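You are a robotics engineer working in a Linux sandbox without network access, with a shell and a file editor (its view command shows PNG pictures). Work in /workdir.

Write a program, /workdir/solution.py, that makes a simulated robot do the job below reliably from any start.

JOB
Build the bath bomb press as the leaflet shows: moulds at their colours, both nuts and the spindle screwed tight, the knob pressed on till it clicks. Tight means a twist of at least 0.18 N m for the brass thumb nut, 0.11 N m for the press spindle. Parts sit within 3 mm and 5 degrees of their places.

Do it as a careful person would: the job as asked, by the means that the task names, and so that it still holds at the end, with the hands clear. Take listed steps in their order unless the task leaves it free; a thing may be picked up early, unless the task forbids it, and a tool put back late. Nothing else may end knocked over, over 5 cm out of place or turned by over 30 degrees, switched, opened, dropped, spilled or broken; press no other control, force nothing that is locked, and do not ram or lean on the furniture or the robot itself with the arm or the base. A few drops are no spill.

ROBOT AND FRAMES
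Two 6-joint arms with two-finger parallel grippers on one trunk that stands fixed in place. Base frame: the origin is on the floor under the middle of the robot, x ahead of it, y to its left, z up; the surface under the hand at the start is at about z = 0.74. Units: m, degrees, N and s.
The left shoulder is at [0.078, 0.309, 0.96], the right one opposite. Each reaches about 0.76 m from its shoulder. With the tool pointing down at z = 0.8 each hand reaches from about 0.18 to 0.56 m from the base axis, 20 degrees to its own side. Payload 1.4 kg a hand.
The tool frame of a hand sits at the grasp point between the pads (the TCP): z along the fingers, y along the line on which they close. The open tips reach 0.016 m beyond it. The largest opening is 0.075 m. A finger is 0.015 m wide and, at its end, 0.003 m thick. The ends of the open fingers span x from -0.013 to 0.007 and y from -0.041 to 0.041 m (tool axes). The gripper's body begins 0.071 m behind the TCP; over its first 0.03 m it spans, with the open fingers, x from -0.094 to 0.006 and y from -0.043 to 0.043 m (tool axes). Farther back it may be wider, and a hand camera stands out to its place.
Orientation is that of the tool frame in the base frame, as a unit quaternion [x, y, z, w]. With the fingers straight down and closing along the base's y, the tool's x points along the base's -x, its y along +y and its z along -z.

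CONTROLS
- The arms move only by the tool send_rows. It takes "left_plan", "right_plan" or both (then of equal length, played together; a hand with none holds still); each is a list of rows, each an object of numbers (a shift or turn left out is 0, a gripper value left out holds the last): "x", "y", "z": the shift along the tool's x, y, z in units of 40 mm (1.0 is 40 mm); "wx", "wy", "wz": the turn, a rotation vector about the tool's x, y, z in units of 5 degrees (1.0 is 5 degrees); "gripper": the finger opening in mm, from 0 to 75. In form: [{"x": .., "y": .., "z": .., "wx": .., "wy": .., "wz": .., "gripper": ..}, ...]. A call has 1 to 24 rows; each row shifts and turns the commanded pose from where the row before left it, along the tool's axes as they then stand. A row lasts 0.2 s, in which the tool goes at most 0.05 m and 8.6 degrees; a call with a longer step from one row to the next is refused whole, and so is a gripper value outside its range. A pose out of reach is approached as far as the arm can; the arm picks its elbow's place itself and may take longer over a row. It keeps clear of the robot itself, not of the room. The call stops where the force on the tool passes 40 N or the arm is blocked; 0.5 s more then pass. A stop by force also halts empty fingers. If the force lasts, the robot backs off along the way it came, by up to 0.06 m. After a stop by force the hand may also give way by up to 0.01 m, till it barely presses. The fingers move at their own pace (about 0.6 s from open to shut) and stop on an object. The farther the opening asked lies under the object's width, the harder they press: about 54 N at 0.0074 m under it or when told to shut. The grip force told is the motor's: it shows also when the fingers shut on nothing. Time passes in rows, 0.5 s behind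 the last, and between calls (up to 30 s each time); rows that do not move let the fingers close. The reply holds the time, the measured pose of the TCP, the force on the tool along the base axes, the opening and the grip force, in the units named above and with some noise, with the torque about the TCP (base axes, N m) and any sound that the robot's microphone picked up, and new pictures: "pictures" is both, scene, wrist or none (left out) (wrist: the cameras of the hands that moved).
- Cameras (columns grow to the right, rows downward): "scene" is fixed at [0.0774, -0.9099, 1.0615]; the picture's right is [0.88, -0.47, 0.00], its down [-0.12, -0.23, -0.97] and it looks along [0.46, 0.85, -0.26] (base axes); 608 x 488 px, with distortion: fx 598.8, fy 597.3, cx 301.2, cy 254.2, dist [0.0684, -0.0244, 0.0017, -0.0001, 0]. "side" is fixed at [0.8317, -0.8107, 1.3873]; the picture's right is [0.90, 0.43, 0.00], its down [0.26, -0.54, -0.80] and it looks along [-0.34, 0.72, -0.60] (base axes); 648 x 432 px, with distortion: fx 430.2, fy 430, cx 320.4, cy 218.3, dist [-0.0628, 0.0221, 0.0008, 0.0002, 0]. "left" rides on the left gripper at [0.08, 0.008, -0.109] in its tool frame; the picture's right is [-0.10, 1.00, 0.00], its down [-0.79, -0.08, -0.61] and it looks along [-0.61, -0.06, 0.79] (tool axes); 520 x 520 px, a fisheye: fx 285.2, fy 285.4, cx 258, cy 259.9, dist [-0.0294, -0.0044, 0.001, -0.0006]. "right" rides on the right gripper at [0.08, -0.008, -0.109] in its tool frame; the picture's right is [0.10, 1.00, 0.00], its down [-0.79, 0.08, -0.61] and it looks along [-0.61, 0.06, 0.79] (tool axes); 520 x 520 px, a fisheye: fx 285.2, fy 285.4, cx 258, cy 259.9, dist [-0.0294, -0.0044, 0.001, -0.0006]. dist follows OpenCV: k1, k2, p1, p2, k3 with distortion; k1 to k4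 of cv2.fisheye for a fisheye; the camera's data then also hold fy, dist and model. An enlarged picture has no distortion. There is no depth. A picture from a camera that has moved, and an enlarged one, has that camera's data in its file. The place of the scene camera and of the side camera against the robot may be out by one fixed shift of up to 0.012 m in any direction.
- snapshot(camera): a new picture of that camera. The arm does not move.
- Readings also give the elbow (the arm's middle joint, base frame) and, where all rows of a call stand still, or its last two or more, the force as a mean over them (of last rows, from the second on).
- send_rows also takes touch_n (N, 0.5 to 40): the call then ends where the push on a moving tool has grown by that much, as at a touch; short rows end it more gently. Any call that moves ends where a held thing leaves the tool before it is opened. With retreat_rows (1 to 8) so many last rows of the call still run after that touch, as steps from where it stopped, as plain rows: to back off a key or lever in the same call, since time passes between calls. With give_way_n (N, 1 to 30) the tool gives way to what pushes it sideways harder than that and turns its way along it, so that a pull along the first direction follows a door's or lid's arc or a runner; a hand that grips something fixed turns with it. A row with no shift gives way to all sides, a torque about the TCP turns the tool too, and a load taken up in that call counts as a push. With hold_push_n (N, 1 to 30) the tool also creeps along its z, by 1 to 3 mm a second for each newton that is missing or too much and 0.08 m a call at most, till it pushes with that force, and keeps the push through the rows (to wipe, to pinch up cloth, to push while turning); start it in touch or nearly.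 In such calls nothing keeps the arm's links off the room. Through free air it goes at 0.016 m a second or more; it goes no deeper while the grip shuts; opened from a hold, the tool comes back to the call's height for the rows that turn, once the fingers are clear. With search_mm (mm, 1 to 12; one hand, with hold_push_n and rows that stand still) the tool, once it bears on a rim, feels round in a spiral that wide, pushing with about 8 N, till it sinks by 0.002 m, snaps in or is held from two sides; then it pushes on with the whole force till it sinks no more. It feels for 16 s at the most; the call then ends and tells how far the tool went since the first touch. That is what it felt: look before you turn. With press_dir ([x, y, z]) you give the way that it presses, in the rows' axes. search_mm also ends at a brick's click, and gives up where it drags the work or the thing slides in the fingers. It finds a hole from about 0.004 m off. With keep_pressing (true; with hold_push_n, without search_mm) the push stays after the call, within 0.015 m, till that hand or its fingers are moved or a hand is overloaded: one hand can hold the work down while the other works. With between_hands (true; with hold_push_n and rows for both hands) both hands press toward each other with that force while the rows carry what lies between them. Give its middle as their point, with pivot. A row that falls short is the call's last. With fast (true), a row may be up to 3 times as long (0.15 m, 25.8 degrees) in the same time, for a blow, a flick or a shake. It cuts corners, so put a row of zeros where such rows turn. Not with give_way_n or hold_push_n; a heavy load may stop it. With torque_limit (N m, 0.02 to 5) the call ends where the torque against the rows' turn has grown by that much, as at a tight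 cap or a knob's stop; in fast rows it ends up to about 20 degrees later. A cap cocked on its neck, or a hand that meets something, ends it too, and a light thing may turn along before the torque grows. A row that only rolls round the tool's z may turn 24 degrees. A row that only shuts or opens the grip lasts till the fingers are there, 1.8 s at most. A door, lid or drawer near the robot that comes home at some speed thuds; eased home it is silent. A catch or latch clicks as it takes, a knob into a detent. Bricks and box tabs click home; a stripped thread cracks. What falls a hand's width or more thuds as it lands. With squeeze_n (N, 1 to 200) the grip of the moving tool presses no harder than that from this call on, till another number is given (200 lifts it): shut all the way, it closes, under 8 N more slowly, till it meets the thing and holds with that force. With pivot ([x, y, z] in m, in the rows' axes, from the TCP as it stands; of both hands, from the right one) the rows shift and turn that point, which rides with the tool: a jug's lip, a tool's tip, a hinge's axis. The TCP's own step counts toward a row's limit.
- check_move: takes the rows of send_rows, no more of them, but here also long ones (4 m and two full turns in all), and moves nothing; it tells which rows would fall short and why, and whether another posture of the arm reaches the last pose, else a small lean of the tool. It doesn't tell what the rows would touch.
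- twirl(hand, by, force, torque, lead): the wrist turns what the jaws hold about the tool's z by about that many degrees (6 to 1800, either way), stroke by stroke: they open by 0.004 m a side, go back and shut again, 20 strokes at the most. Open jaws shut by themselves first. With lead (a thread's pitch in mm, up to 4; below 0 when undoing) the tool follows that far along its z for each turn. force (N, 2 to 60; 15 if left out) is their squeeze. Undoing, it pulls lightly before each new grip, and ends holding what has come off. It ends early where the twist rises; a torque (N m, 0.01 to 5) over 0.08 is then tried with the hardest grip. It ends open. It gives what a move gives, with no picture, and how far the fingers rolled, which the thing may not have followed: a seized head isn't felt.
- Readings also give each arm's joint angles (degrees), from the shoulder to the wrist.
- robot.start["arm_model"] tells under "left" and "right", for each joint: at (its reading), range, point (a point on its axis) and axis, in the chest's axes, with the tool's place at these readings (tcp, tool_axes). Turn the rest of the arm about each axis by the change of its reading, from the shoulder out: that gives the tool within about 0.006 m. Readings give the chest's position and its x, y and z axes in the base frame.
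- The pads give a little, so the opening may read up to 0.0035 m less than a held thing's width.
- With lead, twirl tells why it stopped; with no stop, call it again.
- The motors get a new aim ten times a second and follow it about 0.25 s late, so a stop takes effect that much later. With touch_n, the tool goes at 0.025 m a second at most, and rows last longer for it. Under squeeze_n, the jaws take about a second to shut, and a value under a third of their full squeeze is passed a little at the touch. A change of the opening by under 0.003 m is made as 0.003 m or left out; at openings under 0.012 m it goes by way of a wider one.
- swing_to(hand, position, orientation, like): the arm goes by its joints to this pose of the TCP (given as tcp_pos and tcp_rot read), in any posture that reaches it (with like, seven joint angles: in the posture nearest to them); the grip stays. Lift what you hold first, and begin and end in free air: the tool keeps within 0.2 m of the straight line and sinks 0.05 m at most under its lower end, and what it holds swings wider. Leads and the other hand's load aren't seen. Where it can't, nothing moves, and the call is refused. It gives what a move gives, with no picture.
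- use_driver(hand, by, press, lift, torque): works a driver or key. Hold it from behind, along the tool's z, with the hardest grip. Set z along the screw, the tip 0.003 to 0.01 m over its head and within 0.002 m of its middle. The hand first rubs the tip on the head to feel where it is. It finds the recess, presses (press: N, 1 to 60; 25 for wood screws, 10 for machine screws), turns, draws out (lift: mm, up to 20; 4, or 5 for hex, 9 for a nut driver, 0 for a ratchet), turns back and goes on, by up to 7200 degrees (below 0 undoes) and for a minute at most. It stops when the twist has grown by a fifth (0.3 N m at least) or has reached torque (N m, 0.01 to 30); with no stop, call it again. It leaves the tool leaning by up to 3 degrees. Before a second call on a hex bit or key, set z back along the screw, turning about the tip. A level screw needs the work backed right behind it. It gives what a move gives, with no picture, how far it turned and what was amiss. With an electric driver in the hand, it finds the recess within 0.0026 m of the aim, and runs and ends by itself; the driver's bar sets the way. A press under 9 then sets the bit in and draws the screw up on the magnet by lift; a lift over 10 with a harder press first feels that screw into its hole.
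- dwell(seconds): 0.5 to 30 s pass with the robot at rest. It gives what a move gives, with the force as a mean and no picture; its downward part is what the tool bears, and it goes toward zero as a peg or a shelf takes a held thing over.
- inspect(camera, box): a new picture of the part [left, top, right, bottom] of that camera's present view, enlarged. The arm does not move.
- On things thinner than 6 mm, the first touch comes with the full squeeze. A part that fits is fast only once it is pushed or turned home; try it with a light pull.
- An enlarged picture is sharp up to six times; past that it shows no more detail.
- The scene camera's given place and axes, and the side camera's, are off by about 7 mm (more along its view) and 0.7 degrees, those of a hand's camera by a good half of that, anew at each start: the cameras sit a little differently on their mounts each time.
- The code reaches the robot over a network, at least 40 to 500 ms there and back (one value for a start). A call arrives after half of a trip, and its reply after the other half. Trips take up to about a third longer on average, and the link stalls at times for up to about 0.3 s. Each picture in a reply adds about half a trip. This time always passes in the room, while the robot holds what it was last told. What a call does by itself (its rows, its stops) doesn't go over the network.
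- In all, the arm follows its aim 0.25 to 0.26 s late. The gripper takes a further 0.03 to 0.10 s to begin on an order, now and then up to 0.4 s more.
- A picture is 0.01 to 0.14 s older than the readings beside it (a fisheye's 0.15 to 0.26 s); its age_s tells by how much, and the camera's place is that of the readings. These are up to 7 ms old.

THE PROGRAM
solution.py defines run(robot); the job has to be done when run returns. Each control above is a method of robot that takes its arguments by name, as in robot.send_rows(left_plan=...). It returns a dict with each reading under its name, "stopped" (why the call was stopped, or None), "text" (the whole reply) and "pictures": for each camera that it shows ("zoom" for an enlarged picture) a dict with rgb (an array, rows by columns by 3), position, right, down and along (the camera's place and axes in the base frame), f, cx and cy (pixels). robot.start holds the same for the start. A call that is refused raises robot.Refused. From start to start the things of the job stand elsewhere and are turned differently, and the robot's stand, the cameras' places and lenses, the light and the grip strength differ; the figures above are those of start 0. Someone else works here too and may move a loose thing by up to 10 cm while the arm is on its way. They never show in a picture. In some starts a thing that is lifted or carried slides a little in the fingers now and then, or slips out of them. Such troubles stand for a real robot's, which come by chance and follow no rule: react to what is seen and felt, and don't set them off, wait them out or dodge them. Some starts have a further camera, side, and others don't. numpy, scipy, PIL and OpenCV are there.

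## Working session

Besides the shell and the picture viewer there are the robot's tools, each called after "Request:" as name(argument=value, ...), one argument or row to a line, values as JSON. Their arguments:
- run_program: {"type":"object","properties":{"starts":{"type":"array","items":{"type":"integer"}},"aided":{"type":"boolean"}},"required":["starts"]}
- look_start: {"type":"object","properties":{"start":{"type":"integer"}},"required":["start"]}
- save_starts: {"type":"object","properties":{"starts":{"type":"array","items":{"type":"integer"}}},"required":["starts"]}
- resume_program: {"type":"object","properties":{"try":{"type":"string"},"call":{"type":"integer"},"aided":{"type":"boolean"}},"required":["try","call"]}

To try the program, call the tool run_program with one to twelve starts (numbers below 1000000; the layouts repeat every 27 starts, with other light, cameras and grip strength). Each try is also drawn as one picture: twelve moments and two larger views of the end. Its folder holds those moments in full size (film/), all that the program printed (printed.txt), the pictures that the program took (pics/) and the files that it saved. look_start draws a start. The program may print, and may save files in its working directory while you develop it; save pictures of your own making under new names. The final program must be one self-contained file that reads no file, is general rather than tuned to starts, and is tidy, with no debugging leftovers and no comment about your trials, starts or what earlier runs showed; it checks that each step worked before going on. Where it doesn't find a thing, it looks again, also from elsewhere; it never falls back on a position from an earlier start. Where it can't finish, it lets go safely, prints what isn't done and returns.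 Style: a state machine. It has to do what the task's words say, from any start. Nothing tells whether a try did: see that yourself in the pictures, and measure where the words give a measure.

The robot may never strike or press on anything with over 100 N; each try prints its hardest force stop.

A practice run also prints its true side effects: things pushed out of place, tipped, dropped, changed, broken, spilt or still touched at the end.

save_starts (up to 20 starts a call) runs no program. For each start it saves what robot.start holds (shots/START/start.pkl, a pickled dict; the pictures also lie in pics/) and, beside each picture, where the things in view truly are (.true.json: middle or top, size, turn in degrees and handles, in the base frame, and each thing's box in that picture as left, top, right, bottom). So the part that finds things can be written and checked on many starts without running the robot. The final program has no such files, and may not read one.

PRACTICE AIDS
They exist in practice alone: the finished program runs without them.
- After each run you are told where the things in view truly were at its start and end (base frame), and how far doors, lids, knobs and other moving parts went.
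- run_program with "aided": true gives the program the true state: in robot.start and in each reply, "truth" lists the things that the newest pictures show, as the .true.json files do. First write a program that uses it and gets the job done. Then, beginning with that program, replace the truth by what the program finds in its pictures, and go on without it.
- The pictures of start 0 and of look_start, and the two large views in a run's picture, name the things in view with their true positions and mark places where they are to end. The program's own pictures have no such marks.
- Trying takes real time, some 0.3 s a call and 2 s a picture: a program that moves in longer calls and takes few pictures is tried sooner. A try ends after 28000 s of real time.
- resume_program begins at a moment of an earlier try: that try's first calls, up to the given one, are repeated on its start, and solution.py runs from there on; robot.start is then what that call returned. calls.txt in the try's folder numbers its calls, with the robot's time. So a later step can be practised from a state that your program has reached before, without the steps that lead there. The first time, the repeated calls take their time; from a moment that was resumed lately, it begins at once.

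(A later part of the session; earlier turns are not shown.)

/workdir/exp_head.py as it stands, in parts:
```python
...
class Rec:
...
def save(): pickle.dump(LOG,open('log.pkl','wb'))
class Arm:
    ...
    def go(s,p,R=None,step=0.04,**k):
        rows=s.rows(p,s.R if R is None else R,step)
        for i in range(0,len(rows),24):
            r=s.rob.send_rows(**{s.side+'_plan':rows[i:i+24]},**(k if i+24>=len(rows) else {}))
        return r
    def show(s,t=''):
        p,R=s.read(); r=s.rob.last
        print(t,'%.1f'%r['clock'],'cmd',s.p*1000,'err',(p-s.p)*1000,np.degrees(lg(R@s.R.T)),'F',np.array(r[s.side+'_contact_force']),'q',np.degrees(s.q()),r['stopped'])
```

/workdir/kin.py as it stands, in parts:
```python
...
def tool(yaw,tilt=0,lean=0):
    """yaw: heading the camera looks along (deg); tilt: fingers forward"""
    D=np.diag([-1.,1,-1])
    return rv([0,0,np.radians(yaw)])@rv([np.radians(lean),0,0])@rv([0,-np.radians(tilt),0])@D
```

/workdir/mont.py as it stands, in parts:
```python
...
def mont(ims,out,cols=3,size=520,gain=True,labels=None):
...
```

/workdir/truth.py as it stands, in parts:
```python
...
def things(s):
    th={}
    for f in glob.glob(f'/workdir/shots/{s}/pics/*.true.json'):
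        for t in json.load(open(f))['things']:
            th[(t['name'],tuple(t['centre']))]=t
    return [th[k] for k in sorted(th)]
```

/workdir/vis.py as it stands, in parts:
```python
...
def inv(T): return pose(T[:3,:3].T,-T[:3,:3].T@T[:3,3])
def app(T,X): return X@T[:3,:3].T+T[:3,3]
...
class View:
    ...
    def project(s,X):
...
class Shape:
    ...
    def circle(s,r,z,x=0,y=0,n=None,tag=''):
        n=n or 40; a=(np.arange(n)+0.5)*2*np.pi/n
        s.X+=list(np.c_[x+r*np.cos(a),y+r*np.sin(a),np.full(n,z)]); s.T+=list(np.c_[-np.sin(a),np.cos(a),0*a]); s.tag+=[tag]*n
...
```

View /workdir/start0/pics/000_side.png

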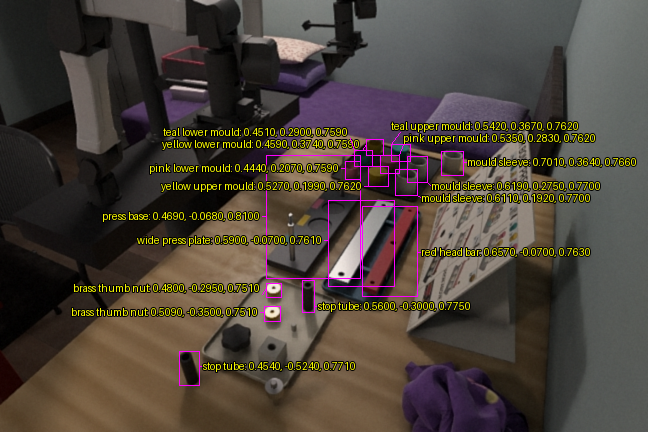

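```bash
cd /workdir; cat calib.py armfit3.py armfit.py mont.py truth.py fing.py; ls v runs; cat e4.py
```

```text
import pickle,sys
from shapes0 import *
from mont import *
np.set_printoptions(precision=2,suppress=True,linewidth=170)
def orient_maps(v,sig):
    I=v.img**(0.5/GAM); gx=cv2.Sobel(I,cv2.CV_32F,1,0)/8; gy=cv2.Sobel(I,cv2.CV_32F,0,1)/8; M=[]
    for a in np.arange(8)*np.pi/8:
        g=np.linalg.norm(gx*np.cos(a)+gy*np.sin(a),axis=2); h=np.linalg.norm(-gx*np.sin(a)+gy*np.cos(a),axis=2)
        g=np.clip(g-h,0,None); M.append(cv2.GaussianBlur(g/(g+0.4),(0,0),sig))
    return np.array(M)
def coarse(v,Tc,O,S,side,w):
    M=orient_maps(v,1.5); V=visible(v,Tc,O,S,side,w); X=np.vstack([x[1] for x in V])[::2]; T=np.vstack([x[2] for x in V])[::2]
    uv=v.project(X); t=v.project(X+1e-4*T)-uv; b=np.round((np.arctan2(t[:,1],t[:,0])+np.pi/2)/(np.pi/8)).astype(int)%8
    best=(-1,)
    for dz in (-0.008,0,0.008):
      for c in np.radians(np.arange(-6,6.1,1.5)):
        g=np.radians(np.arange(-7,7.1,0.5)); W=np.array([[a,bb,c] for a in g for bb in g]); R=Rot.from_rotvec(W).as_matrix()
        u=np.clip(np.round(v.project(np.einsum('hij,nj->hni',R,X+[0,0,dz]))).astype(int),0,519)
        sc=M[b[None],u[...,1],u[...,0]].mean(1); i=sc.argmax()
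        if sc[i]>best[0]: best=(sc[i],R[i],dz)
    return Tc@inv(pose(best[1])@pose(p=(0,0,best[2])))
def measure(v,Tc,O,S,side,w,reach):
    V=visible(v,Tc,O,S,side,w); out=[]
    for idx,Xc,Tg,tag in V:
        if len(idx)==0: out.append(None); continue
        uv,n,off,st=search(v,Xc,Tg,reach); e=uv+n*off[:,None]; r=v.rays(e); m=unit(np.cross(v.rays(e+np.c_[n[:,1],-n[:,0]]),r))
        sc=1/np.abs((m*v.rays(e+n)).sum(1)); ok=st>0.12
        out.append((idx[ok],(m*sc[:,None])[ok],np.minimum(st/0.5,1)[ok],tag[ok],e[ok]))
    return out
def resid(Tc,O,S,Ms):
    r=[]
    for (k,T,_),M in zip(O,Ms):
        if M is None: continue
        X=S[k].points(app(inv(T),Tc[:3,3]))[0][M[0]]; r.append((unit(app(inv(Tc)@T,X))*M[1]).sum(1))
    return np.concatenate(r)
def step(T,d): return pose(rv(d[3:])@T[:3,:3],T[:3,3]+d[:3])
def camfit(v,Tc,O,S,side,w,reaches):
    for reach in reaches:
        Ms=measure(v,Tc,O,S,side,w,reach); ww=np.concatenate([M[2] for M in Ms if M is not None])
        r=resid(Tc,O,S,Ms); J=np.array([(resid(step(Tc,d*1e-5),O,S,Ms)-r)/1e-5 for d in np.eye(6)]).T; d=np.zeros(6)
        for it in range(6):
            W=ww/(1+((r+J@d)/(0.25*reach))**2); d=-np.linalg.solve(J.T@(J*W[:,None]),J.T@(W*r))
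        Tc=step(Tc,d)
    return Tc,np.mean(np.abs(r+J@d)<0.7),len(r)
if __name__=='__main__':
    st=int(sys.argv[1]); L=pickle.load(open(f'runs/005_start{st}/log.pkl','rb')); D=dict(D0); S=build(D); O=scene(st); F=[]
    for i,(n,k,r,t) in enumerate(L):
        for c,p in r.get('pictures',{}).items():
            if c in('left','right'):
                v=View(p); w=r[c+'_grip_width']; Tc=coarse(v,v.read,O,S,c,w); Tc,inl,N=camfit(v,Tc,O,S,c,w,(6,5,4,3,2))
                F.append([i,c,v,w,Tc,inl]); 
    names=[k for k in D if k not in('Lh','Uh','Sh','Th','Nt','Nb')]
    for outer,reach in enumerate((3,3,2,2,2,1.5)):
        nd,no,nc=len(names),len(O),len(F); n=nd+4*no+6*nc; H=np.zeros((n,n)); g=np.zeros(n); Sd=[build({**D,k:D[k]+0.01}) for k in names]; S=build(D); tot=[]
        for ci,f in enumerate(F):
            i,c,v,w,Tc,_=f; Ms=measure(v,Tc,O,S,c,w,reach); ww=np.concatenate([M[2] for M in Ms if M is not None]); r=resid(Tc,O,S,Ms); J=np.zeros((len(r),n))
            for j,s in enumerate(Sd): J[:,j]=(resid(Tc,O,s,Ms)-r)/0.01
            own=np.concatenate([np.full(len(M[0]),j) for j,M in enumerate(Ms) if M is not None])
            for a,ax in enumerate((0,1,2,5)):
                dj=(resid(Tc,[[k,step(T,np.eye(6)[ax]*1e-5),_] for k,T,_ in O],S,Ms)-r)/1e-5
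                J[np.arange(len(r)),nd+4*own+a]=dj
            for a in range(6): J[:,nd+4*no+6*ci+a]=(resid(step(Tc,np.eye(6)[a]*1e-5),O,S,Ms)-r)/1e-5
            W=ww/(1+(r/(0.3*reach))**2); H+=J.T@(J*W[:,None]); g+=J.T@(W*r); tot.append(r); f[5]=np.mean(np.abs(r)<0.7)
        O0=scene(st); H[np.arange(nd),np.arange(nd)]+=0.5
        for j,(o,o0) in enumerate(zip(O,O0)):
            e=np.r_[o[1][:3,3]-o0[1][:3,3],0]; sg=np.array([3e-4,3e-4,5e-5 if o[0]!='base' else 1e-3,0.01]); k=nd+4*j+np.arange(4); H[k,k]+=1/sg**2; g[k]+=e/sg**2
        d=-np.linalg.solve(H,g)
        for j,k in enumerate(names): D[k]+=d[j]
        for j,o in enumerate(O): x=d[nd+4*j:nd+4*j+4]; o[1]=step(o[1],np.r_[x[:3],0,0,x[3] if o[0] in('base','plate','bar') else 0])
        for j,f in enumerate(F): f[4]=step(f[4],d[nd+4*no+6*j:nd+4*no+6*j+6])
        print(outer,np.median(np.abs(np.concatenate(tot))))
    print({k:round(float(x),2) for k,x in D.items()})
    print(np.array([(o[1][:3,3]-o0[1][:3,3])*1000 for o,o0 in zip(O,O0)]).T)
    print([round(float(f[5]),2) for f in F])
    pickle.dump((D,O,[(i,c,v.read,Tc,inl,L[i][2][c+'_joint angles']) for i,c,v,w,Tc,inl in F],{k:v for k,v in L[0][2].items() if k!='pictures'}),open(f'cal{st}.pkl','wb'))
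from armfit import *
for st in (0,13):
    D,O,F,start=pickle.load(open(f'cal{st}.pkl','rb'))
    for side in ('right','left'):
        k=Kin(start,side); G=[f for f in F if f[1]==side and f[4]>0.6 and f[0] not in (44,45,46,47) and (st,f[0])!=(0,85)]
        Q=[k.ik(*(lambda T:(T[:3,3],T[:3,:3]))(f[2]@inv(mount(side))),np.radians(f[5])[JI])[0] for f in G]
        TAU=[grav(k,q) for q in Q]; t0=np.mean(TAU,0)*[1,1,1,0,0,0]
        def res(x,mode):
            r=[]
            for f,q,tau in zip(G,Q,TAU):
                dq=x[:6]+(x[15:21]*(tau-t0) if mode>0 else 0)+(x[21:27]*(q-np.radians([20,25,80,70,90,0])) if mode==2 else 0)+(x[21:27]*np.tanh(tau/0.03)*[0,0,0,1,1,0] if mode==3 else 0); p,R=k.fk(q+dq); T=pose(R,p+x[12:15])@mount(side)@pose(rv(x[9:12]),x[6:9])
                if mode==4: T=pose(rv(x[21:24]))@T
                r.append(np.r_[(f[3][:3,3]-T[:3,3])*1000,np.degrees(lg(f[3][:3,:3]@T[:3,:3].T))*4])
            return np.r_[np.ravel(r),x[:6]*3,x[6:9]*100,x[9:12]*50,x[12:15]*10,x[15:]*10]
        for mode in (0,1,2,3,4):
            s=least_squares(res,np.zeros(27),args=(mode,),loss='soft_l1'); r=s.fun[:6*len(G)].reshape(-1,6)/[1,1,1,4,4,4]; x=s.x
            print(st,side,mode,'rms',r.std(0),'off',np.degrees(x[:6]),'mnt',(x[6:9]*1000).round(1),'sh',(x[12:15]*1000).round(1),'c',np.degrees(x[16:20]),'h',np.degrees(x[21:]).round(1))
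import pickle,sys
from shapes0 import *
from scipy.optimize import least_squares
np.set_printoptions(precision=2,suppress=True,linewidth=170)
def grav(k,q):
    p,R,A,P=k.fk(q,True); g=np.array([0,0,-9.81]); tau=np.zeros(6)
    coms=[((P[1]+P[2])/2,1.4,1),((P[2]+P[3])/2,1.0,2),((P[3]+P[4])/2,0.45,3),(P[5],0.4,4),(p+R@[-0.04,0,-0.10],0.7,5)]
    for c,m,j in coms:
        for i in range(j+1): tau[i]+=A[i]@np.cross(c-P[i],m*g)
    return tau
if __name__=='__main__':
  for st in (0,13):
    D,O,F,start=pickle.load(open(f'cal{st}.pkl','rb'))
    for side in ('right','left'):
        k=Kin(start,side); G=[f for f in F if f[1]==side and f[4]>0.6 and f[0] not in (45,46,47)]
        Q=[k.ik(*(lambda T:(T[:3,3],T[:3,:3]))(f[2]@inv(mount(side))),np.radians(f[5])[JI])[0] for f in G]
        TAU=[grav(k,q) for q in Q]
        def res(x,mode):
            r=[]
            for f,q,tau in zip(G,Q,TAU):
                dq=x[:6]+(x[12:18]*tau if mode>0 else 0)+(x[18:24]*np.tanh(tau/0.05) if mode>1 else 0); p,R=k.fk(q+dq); T=pose(R,p)@mount(side)@pose(rv(x[9:12]),x[6:9])
                r.append(np.r_[(f[3][:3,3]-T[:3,3])*1000,np.degrees(lg(f[3][:3,:3]@T[:3,:3].T))*3])
            return np.r_[np.ravel(r),x[:6]*3,x[6:9]*200,x[9:12]*100,x[12:]*10]
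        for mode in (0,1,2):
            s=least_squares(res,np.zeros(24),args=(mode,),loss='soft_l1'); r=s.fun[:6*len(G)].reshape(-1,6)/[1,1,1,3,3,3]; x=s.x
            print(st,side,mode,'rms',r.std(0),'off',np.degrees(x[:6]),'mnt',x[6:9]*1000,np.degrees(x[9:12]),'c',np.degrees(x[12:18]),'h',np.degrees(x[18:]))
        if st==0:
          for f,q,tau in zip(G,Q,TAU):
            T=f[3]@inv(mount(side)@pose(rv(x[9:12]),x[6:9])); qt=k.ik(T[:3,3],T[:3,:3],q)[0]
            print(f[0],np.degrees(q).round(0),tau,np.degrees(qt-q))
import cv2,numpy as np,sys
def mont(ims,out,cols=3,size=520,gain=True,labels=None):
    o=[]
    for i,im in enumerate(ims):
        h,w=im.shape[:2]; s=size/max(h,w)
        im=cv2.resize(im,(int(w*s),int(h*s)),interpolation=cv2.INTER_AREA if s<1 else cv2.INTER_CUBIC)
        if gain: im=(255*np.clip(im/max(np.percentile(im,99),1)*0.95,0,1)**0.8).astype('uint8')
        t=np.zeros((size,size,3),'uint8'); t[:im.shape[0],:im.shape[1]]=im
        cv2.putText(t,str(labels[i] if labels else i),(5,20),0,0.6,(255,255,0),2); o.append(t)
    while len(o)%cols: o.append(np.zeros_like(o[0]))
    m=np.vstack([np.hstack(o[i:i+cols]) for i in range(0,len(o),cols)])
    cv2.imwrite(out,m[...,::-1])
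import json,glob
def things(s):
    th={}
    for f in glob.glob(f'/workdir/shots/{s}/pics/*.true.json'):
        for t in json.load(open(f))['things']:
            th[(t['name'],tuple(t['centre']))]=t
    return [th[k] for k in sorted(th)]
import pickle
from shapes0 import *
from mont import *
from calib import step
np.set_printoptions(precision=2,suppress=True,linewidth=170)
L=pickle.load(open('runs/005_start0/log.pkl','rb'))
M=mount('right')@pose(rv(np.radians([-0.35,0.25,0.2])),[-0.0009,0.0023,0.006])
v=View(L[44][2]['pictures']['right'])
def bp(px,ax,val):
    d=M[:3,:3]@v.rays(np.array([px])/1.7+[50-0.2,190-0.2])[0]; o=M[:3,3]; return (o+d*(val-o[ax])/d[ax])*1000
print('outer',[bp(p,0,0.005) for p in ((492,62),(515,100),(560,150),(622,203),(662,270))])
print('inner',[bp(p,1,0.0375) for p in ((483,62),(477,95),(476,200),(472,340))])
print('outerL',[bp(p,0,0.005) for p in ((220,40),(190,78),(140,128),(70,190),(22,270))])
print('innerL',[bp(p,1,-0.0375) for p in ((229,41),(230,75),(220,170),(207,278))])
runs:
003_start0
004_start0
005_start0
005_start13
006_start0
006_start1
006_start2
006_start3
006_start4
007_start0

v:
a.png
b.png
lay0.png
lay1.png
lay2.png
def run(robot):
    rob=Rec(robot)
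    def shot(a,p,R,targets):
        q,e=a.k.ik(np.array(p),R,a.q())
        if e>1e-3: print('skip',p); return
        a.go(p,R)
        r=rob.send_rows(**{a.side+'_plan':[{},{},{}]},pictures='wrist'); c=r['pictures'][a.side]
        for t,rad in targets:
            d=np.array(t)-c['position']; X=np.array([d@c['right'],d@c['down'],d@c['along']]); rr=np.hypot(*X[:2]); u=X[:2]/rr*np.arctan2(rr,X[2])*283+[258,260]; h=rad/np.linalg.norm(d)*285
            if min(u)-h>0 and max(u)+h<520: rob.inspect(camera=a.side,box=[int(u[0]-h),int(u[1]-h),int(u[0]+h),int(u[1]+h)])
    R=Arm(rob,'right'); L=Arm(rob,'left')
    SP=(0.575,-0.525,0.775)
    shot(R,[0.53,-0.50,0.88],tool(0,25),[(SP,0.06)])
    shot(R,[0.56,-0.52,0.85],tool(-10,25),[(SP,0.06)])
    shot(R,[0.50,-0.50,0.85],tool(-10,35),[(SP,0.06)])
    shot(R,[0.47,-0.44,0.85],tool(0,10),[((0.48,-0.44,0.76),0.04)])
    shot(R,[0.40,-0.43,0.78],tool(0,30),[((0.48,-0.44,0.76),0.04)])
    shot(R,[0.42,-0.31,0.775],tool(0,35),[((0.48,-0.295,0.75),0.03),((0.56,-0.3,0.775),0.05)])
    shot(R,[0.50,-0.31,0.83],tool(0,0),[((0.48,-0.295,0.75),0.03),((0.56,-0.3,0.8),0.03)])
    shot(R,[0.42,-0.25,0.92],tool(0,10),[])
    shot(R,[0.475,-0.206,0.905],tool(0,10),[((0.475,-0.206,0.865),0.03)])
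    shot(R,[0.44,-0.206,0.905],tool(0,40),[((0.475,-0.206,0.865),0.03)])
    shot(R,[0.56,-0.25,0.91],tool(0,20),[])
    shot(R,[0.60,-0.23,0.83],tool(-10,20),[((0.59,-0.208,0.766),0.03),((0.657,-0.208,0.77),0.03)])
    shot(R,[0.56,-0.25,0.92],tool(0,25),[])
    shot(R,[0.36,-0.25,0.95],tool(0,0),[])
    shot(R,[0.40,-0.12,0.80],tool(0,30),[((0.475,-0.146,0.757),0.05),((0.42,-0.07,0.75),0.09)])
    shot(R,[0.33,-0.3,0.98],tool(0,0),[])
    shot(L,[0.50,0.25,0.83],tool(0,0),[((0.444,0.207,0.76),0.04),((0.527,0.199,0.76),0.04)])
    shot(L,[0.40,0.21,0.80],tool(0,30),[((0.444,0.207,0.76),0.045)])
    shot(L,[0.53,0.22,0.83],tool(0,35),[((0.527,0.199,0.76),0.045),((0.611,0.192,0.77),0.05)])
    shot(L,[0.61,0.20,0.85],tool(0,30),[((0.611,0.192,0.78),0.05)])
    save()
```

```bash
cd /workdir; export OMP_NUM_THREADS=1 GAM=2.2; cat > t2.py <<'E'
import pickle
from mont import *
L=pickle.load(open('runs/007_start0/log.pkl','rb'))
idx=[3,6,9,12,15,18,22,28,31]
mont([L[i][2]['pictures']['zoom']['rgb'] for i in idx],'v/a.png',3,480,labels=idx)
E
python3 t2.py
```

```text
(no output)
```

View /workdir/v/a.png

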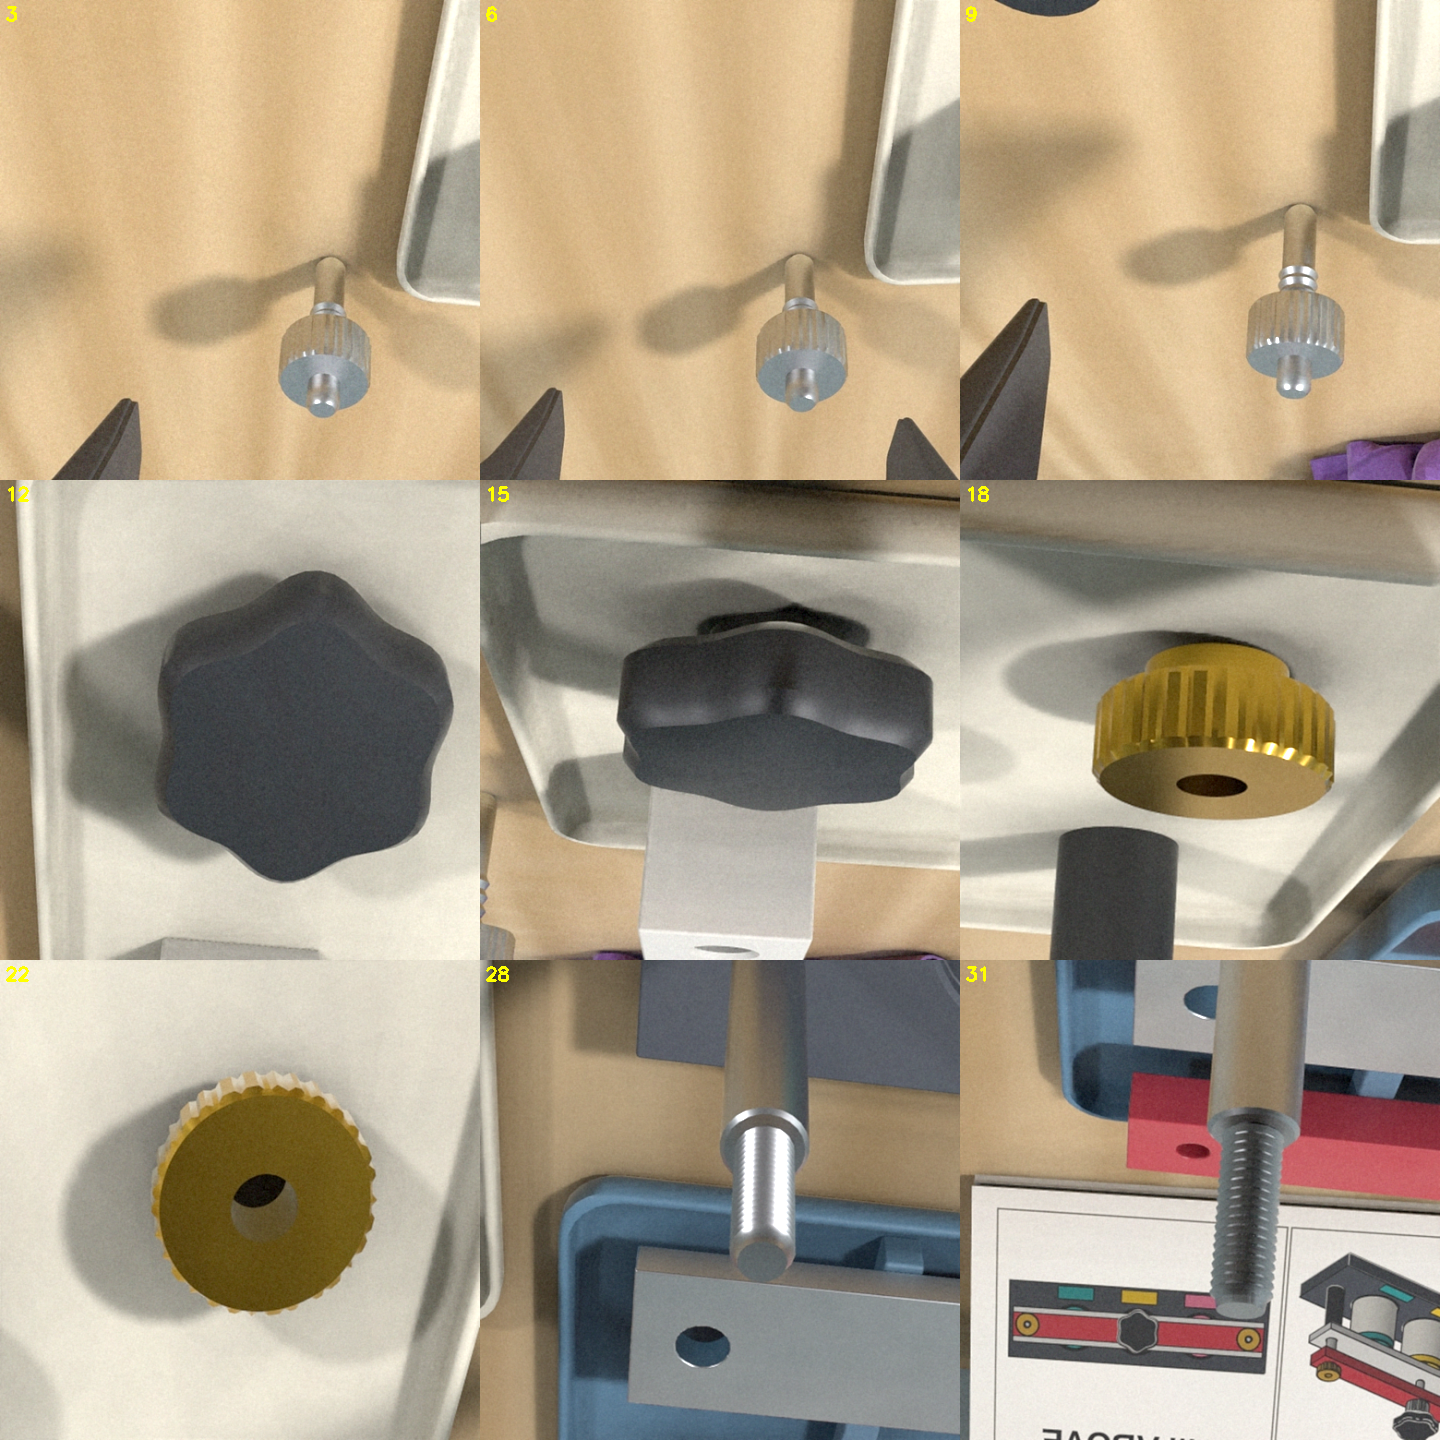

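```bash
cd /workdir; cat > e5.py <<'E'
def run(robot):
    rob=Rec(robot)
    R=Arm(rob,'right'); L=Arm(rob,'left')
    R.go([0.30,-0.20,0.93],tool(0,0),pictures='wrist')
    R.go([0.25,-0.20,0.93],tool(0,-15),pictures='wrist')
    R.go([0.45,-0.22,0.93],tool(60,0))
    R.go([0.525,-0.215,0.92],tool(90,0))
    rob.send_rows(right_plan=[{'gripper':0},{},{},{}])
    R.go([0.525,-0.215,0.835],tool(90,0),pictures='both'); R.show()
    for x in (0.49,0.46,0.43,0.40,0.37,0.34):
        R.go([x,-0.215+max(0,0.46-x)*0.25,0.835],tool(90,0),step=0.008); R.show()
    rob.snapshot(camera='scene')
    R.go([0.36,-0.20,0.95],tool(90,0),pictures='both')
    save()
E
cat kin.py exp_head.py e5.py > solution.py; python3 - <<'E'
from truth import things
for s in range(27):
    T=things(s); d={t['name']:t for t in T}
    print(s,*[(n[:9],d[n]['centre'][:2],d[n]['yaw']) for n in ('press base','wide press plate','red head bar') if n in d])
E
```

```text
0 ('press bas', [0.469, -0.068], -90.0) ('wide pres', [0.59, -0.07], -90.0) ('red head ', [0.657, -0.07], -90.0)
1 ('press bas', [0.475, -0.128], -96.0) ('wide pres', [0.59, -0.12], -90.0) ('red head ', [0.696, -0.164], -90.0)
2 ('press bas', [0.49, -0.07], -90.0) ('wide pres', [0.59, -0.07], -90.0) ('red head ', [0.668, -0.147], -86.0)
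3 ('press bas', [0.471, -0.08], -83.0) ('wide pres', [0.59, -0.07], -90.0) ('red head ', [0.657, -0.07], -90.0)
4 ('press bas', [0.49, -0.07], -90.0) ('wide pres', [0.59, -0.07], -90.0) ('red head ', [0.657, -0.07], -90.0)
5 ('press bas', [0.481, -0.161], -92.0) ('wide pres', [0.59, -0.17], -90.0) ('red head ', [0.657, -0.17], -90.0)
6 ('press bas', [0.472, -0.031], -88.0) ('wide pres', [0.59, -0.02], -90.0) ('red head ', [0.657, -0.02], -90.0)
7 ('press bas', [0.474, -0.02], -88.0) ('wide pres', [0.59, -0.02], -90.0) ('red head ', [0.657, -0.02], -90.0)
8 ('press bas', [0.474, -0.065], -92.0) ('wide pres', [0.59, -0.07], -90.0) ('red head ', [0.657, -0.07], -90.0)
9 ('press bas', [0.49, -0.058], -89.0) ('wide pres', [0.59, -0.07], -90.0) ('red head ', [0.657, -0.07], -90.0)
10 ('press bas', [0.469, -0.13], -89.0) ('wide pres', [0.59, -0.12], -90.0) ('red head ', [0.657, -0.12], -90.0)
11 ('press bas', [0.489, -0.113], -88.0) ('wide pres', [0.59, -0.12], -90.0) ('red head ', [0.657, -0.12], -90.0)
12 ('press bas', [0.48, -0.059], -91.0) ('wide pres', [0.59, -0.07], -90.0) ('red head ', [0.657, -0.07], -90.0)
13 ('press bas', [0.465, -0.074], -93.0) ('wide pres', [0.59, -0.07], -90.0) ('red head ', [0.657, -0.07], -90.0)
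14 ('press bas', [0.469, -0.065], -94.0) ('wide pres', [0.59, -0.07], -90.0) ('red head ', [0.657, -0.07], -90.0)
15 ('press bas', [0.465, -0.114], -91.0) ('wide pres', [0.59, -0.12], -90.0) ('red head ', [0.657, -0.12], -90.0)
16 ('press bas', [0.49, -0.07], -90.0) ('wide pres', [0.59, -0.07], -90.0) ('red head ', [0.646, -0.118], 88.0)
17 ('press bas', [0.475, -0.079], -87.0) ('wide pres', [0.59, -0.07], -90.0) ('red head ', [0.657, -0.07], -90.0)
18 ('press bas', [0.475, -0.062], -87.0) ('wide pres', [0.59, -0.07], -90.0) ('red head ', [0.657, -0.07], -90.0)
19 ('press bas', [0.468, -0.125], -87.0) ('wide pres', [0.59, -0.12], -90.0) ('red head ', [0.657, -0.12], -90.0)
20 ('press bas', [0.467, -0.082], -87.0) ('wide pres', [0.59, -0.07], -90.0) ('red head ', [0.657, -0.07], -90.0)
21 ('press bas', [0.492, -0.062], -90.0) ('wide pres', [0.59, -0.07], -90.0) ('red head ', [0.657, -0.07], -90.0)
22 ('press bas', [0.49, -0.17], -90.0) ('wide pres', [0.59, -0.17], -90.0) ('red head ', [0.657, -0.17], -90.0)
23 ('press bas', [0.472, -0.067], -93.0) ('wide pres', [0.59, -0.07], -90.0) ('red head ', [0.657, -0.07], -90.0)
24 ('press bas', [0.45, -0.067], 83.0) ('wide pres', [0.59, -0.07], -90.0) ('red head ', [0.663, -0.047], 93.0)
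25 ('press bas', [0.446, -0.158], -99.0) ('wide pres', [0.59, -0.17], -90.0) ('red head ', [0.666, -0.195], -86.0)
26 ('press bas', [0.476, -0.062], -88.0) ('wide pres', [0.59, -0.07], -90.0) ('red head ', [0.657, -0.07], -90.0)
```

Request:
run_program(
  starts=[0],
)

```text
start 0: the program ran to its end; ended at 21 s after 14 calls; force stops 0; side effects: none; picture: runs/008_start0/film.png
truly, at the start (base frame, m): press base middle [0.469, -0.068, 0.81], turned -90.0 degrees; pink lower mould middle [0.444, 0.207, 0.759], turned -95.0 degrees; mould sleeve middle [0.701, 0.364, 0.766], turned 21.0 degrees; pink upper mould middle [0.535, 0.283, 0.762], turned -95.0 degrees; yellow lower mould middle [0.459, 0.374, 0.759], turned -95.0 degrees; mould sleeve middle [0.619, 0.275, 0.77], turned -95.0 degrees; yellow upper mould middle [0.527, 0.199, 0.762], turned -95.0 degrees; teal lower mould middle [0.451, 0.29, 0.759], turned -95.0 degrees; mould sleeve middle [0.611, 0.192, 0.77], turned -95.0 degrees; teal upper mould middle [0.542, 0.367, 0.762], turned -95.0 degrees; wide press plate middle [0.59, -0.07, 0.761], turned -90.0 degrees; red head bar middle [0.657, -0.07, 0.763], turned -90.0 degrees; stop tube middle [0.56, -0.3, 0.775], turned -90.0 degrees; stop tube middle [0.454, -0.524, 0.771], turned 98.0 degrees; brass thumb nut middle [0.48, -0.295, 0.751], turned -90.0 degrees; brass thumb nut middle [0.509, -0.35, 0.751], turned -150.0 degrees
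truly, at the end (base frame, m): press base middle [0.408, -0.071, 0.81], turned -113.0 degrees; pink lower mould middle [0.444, 0.207, 0.759], turned -95.0 degrees; mould sleeve middle [0.701, 0.364, 0.766], turned 21.0 degrees; pink upper mould middle [0.535, 0.283, 0.762], turned -95.0 degrees; yellow lower mould middle [0.459, 0.374, 0.759], turned -95.0 degrees; mould sleeve middle [0.619, 0.275, 0.77], turned -95.0 degrees; yellow upper mould middle [0.527, 0.199, 0.762], turned -95.0 degrees; teal lower mould middle [0.451, 0.29, 0.759], turned -95.0 degrees; mould sleeve middle [0.611, 0.192, 0.77], turned -95.0 degrees; teal upper mould middle [0.542, 0.367, 0.762], turned -95.0 degrees; wide press plate middle [0.59, -0.07, 0.761], turned -90.0 degrees; red head bar middle [0.657, -0.07, 0.763], turned -90.0 degrees; stop tube middle [0.56, -0.3, 0.775], turned -90.0 degrees; stop tube middle [0.454, -0.524, 0.771], turned 98.0 degrees; brass thumb nut middle [0.48, -0.295, 0.751], turned -90.0 degrees; brass thumb nut middle [0.509, -0.35, 0.751], turned -150.0 degrees
 9.7 cmd [ 525. -215.  835.] err [-1.1 -0.7  0.4] [-0.16  0.   -0.16] F [1.5 0.7 0.8] q [ 15.5  53.7  59.4  66.9  90.1 -74.4] None
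 11.7 cmd [ 490. -215.  835.] err [ 6.4 -0.1  0.4] [ 0.24 -1.05  0.  ] F [5.2 0.4 0.2] q [ 16.5  45.4  74.4  59.1  90.2 -73.5] None
 13.2 cmd [ 460. -215.  835.] err [26.3  0.4  6.8] [ 0.81 -5.51  0.32] F [5.7 1.3 0.6] q [ 17.2  38.5  84.9  51.   90.8 -73.1] None
 14.8 cmd [ 430.  -207.5  835. ] err [27.4 -6.9 12.1] [-0.32 -6.16  0.  ] F [ 5.1 -2.3  2.8] q [ 19.   32.4  94.   48.   92.3 -71.2] None
 16.3 cmd [ 400. -200.  835.] err [28.5 -8.8 14.3] [-1.46 -6.32  0.  ] F [ 6.7 -3.1  4.6] q [ 21.7  27.5 101.4  45.8  93.7 -68.4] None
 17.9 cmd [ 370.  -192.5  835. ] err [27.9 -6.  14.6] [-1.38 -6.24  0.32] F [ 6.5 -0.9  4.8] q [ 25.1  22.8 108.2  43.9  93.9 -65.4] None
 19.4 cmd [ 340. -185.  835.] err [27.2 -2.6 15.1] [-0.89 -6.24  0.49] F [ 6.3 -1.1  6.8] q [ 28.8  18.1 114.7  42.   93.8 -61.9] None
```

```bash
cd /workdir; export OMP_NUM_THREADS=1 GAM=2.2; cat > t2.py <<'E'
import pickle
from mont import *
from vis import *
L=pickle.load(open('runs/008_start0/log.pkl','rb'))
ims=[];lab=[]
for i,(n,k,r,t) in enumerate(L):
    for c,p in r.get('pictures',{}).items():
        if i==0: continue
        v=View(p); im=p['rgb'].copy()
        if c=='right' and i<3:
            for x in np.arange(0.1,0.41,0.05):
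                u=v.project(app(inv(v.read),np.array([[x,y,0.74] for y in np.arange(-0.4,0.2,0.01)])))
                for a in u: cv2.circle(im,(int(a[0]),int(a[1])),1,(255,0,0),-1)
                cv2.putText(im,'%.2f'%x,(int(u[20][0]),int(u[20][1])),0,0.4,(0,0,255),1)
        ims.append(im); lab.append(f'{i}{c}')
mont(ims[:6],'v/a.png',3,480,labels=lab)
p=L[1][2]['pictures']['right']; print({k:v for k,v in p.items() if k!='rgb'}); print(L[8][2]['text'])
E
python3 t2.py
```

```text
{'position': array([ 0.2197, -0.208 ,  1.037 ]), 'right': array([-0.0966,  0.9953,  0.0051]), 'down': array([0.7875, 0.0734, 0.6119]), 'along': array([ 0.6087,  0.0632, -0.7909]), 'f': 285.2, 'cx': 258.0, 'cy': 259.9, 'fy': 285.4, 'dist': array([-0.0294, -0.0044,  0.001 , -0.0006]), 'model': 'fisheye', 'age_s': 0.176}
clock: 13.2
left_tcp_pos: [0.2809, 0.4403, 0.9664]
left_tcp_rot: [-0.003, 1.0, 0.005, 0.001]
left_contact_force: [0.0, 0.2, 0.5]
left_ft_torque: [0.0, 0.02, 0.0]
left_grip_width: 0.0749
left_gripper_force: 0.2
left_joint angles: [-27.7, 5.7, 0.0, 101.6, 72.2, 90.5, -27.4]
left_elbow: [0.1009, 0.321, 1.223]
right_tcp_pos: [0.4863, -0.2146, 0.8418]
right_tcp_rot: [0.708, -0.704, 0.029, -0.039]
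right_contact_force: [5.7, 1.3, 0.6]
right_ft_torque: [0.03, 0.2, -0.03]
right_grip_width: 0.0
right_gripper_force: 41.4
right_joint angles: [17.2, 38.5, 0.0, 84.9, 51.0, 90.8, -73.1]
right_elbow: [0.2359, -0.245, 1.1669]
right joints allow a turn about the tool's z of: [200.0, -40.0]
chest position: [0.0002, -0.0, 0.9598]
chest axes: [[1.0, 0.0, -0.0001], [0.0, 1.0, 0.0], [0.0001, 0.0, 1.0]]
```

View /workdir/v/a.png

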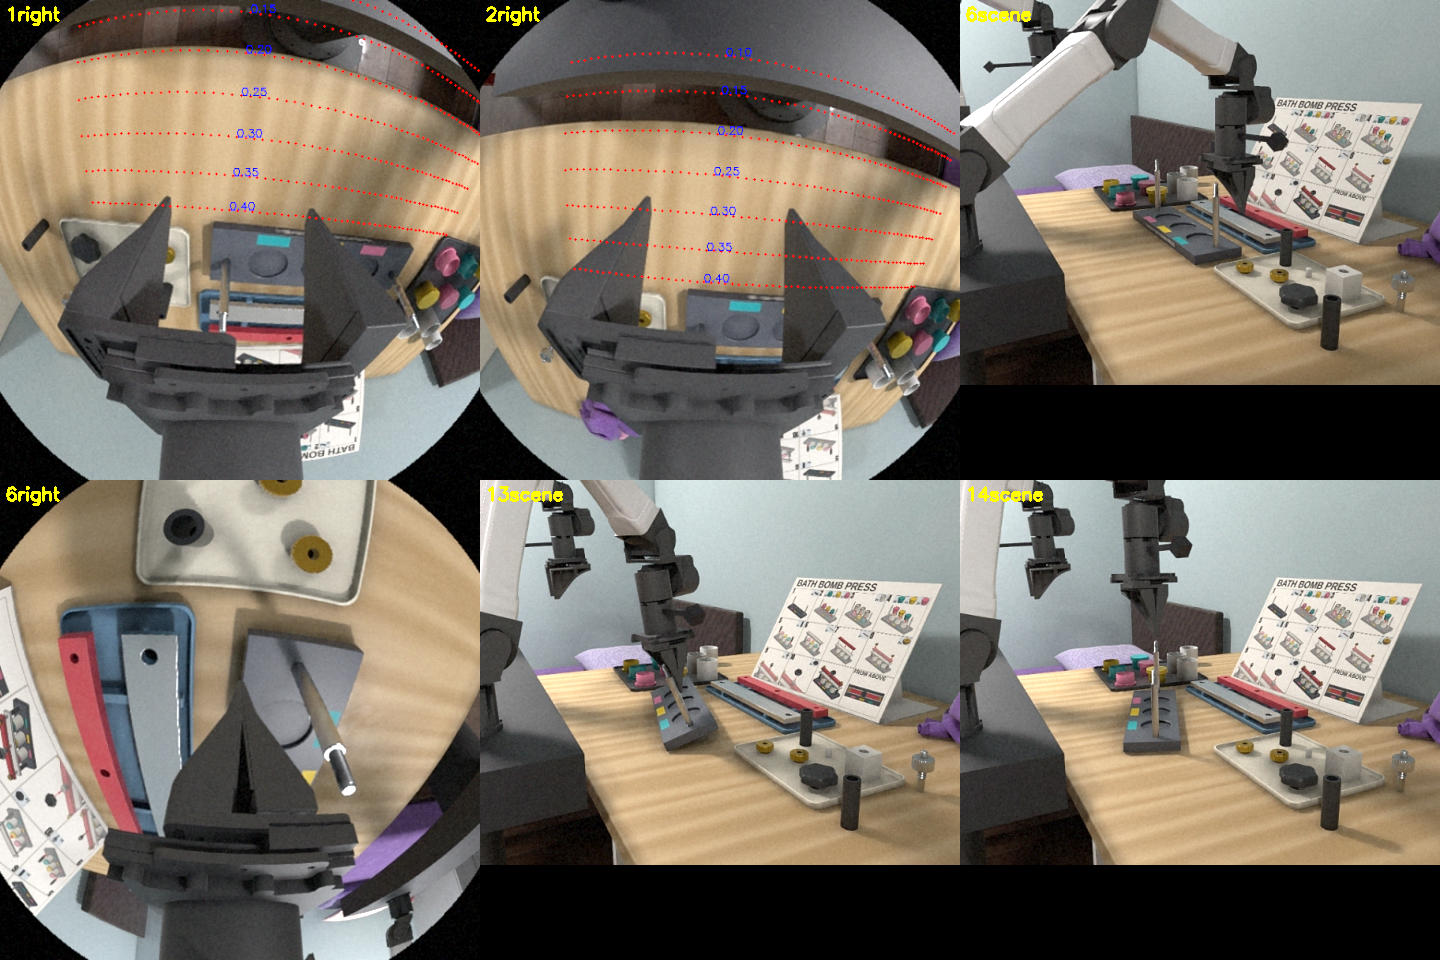

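```bash
cd /workdir; export OMP_NUM_THREADS=1 GAM=2.2; cat > t2.py <<'E'
import pickle
from mont import *
from vis import *
L=pickle.load(open('runs/008_start0/log.pkl','rb'))
a=L[2][2]['pictures']['right']['rgb']; b=L[6][2]['pictures']['right']['rgb']
o=[]
for im in (a,b):
    im=cv2.resize(im[190:440,40:480],None,fx=3,fy=3,interpolation=cv2.INTER_CUBIC); im=(255*(im/255)**0.6).astype('uint8')
    for u in range(50,480,50): cv2.putText(im,str(u),((u-40)*3,12),0,0.45,(255,0,0),1); cv2.line(im,((u-40)*3+1,0),((u-40)*3+1,20),(255,0,0))
    for u in range(200,440,50): cv2.putText(im,str(u),(0,(u-190)*3),0,0.45,(255,0,0),1); cv2.line(im,(0,(u-190)*3+1),(40,(u-190)*3+1),(255,0,0))
    o.append(im)
cv2.imwrite('v/a.png',np.vstack(o)[...,::-1])
E
python3 t2.py
```

```text
(no output)
```

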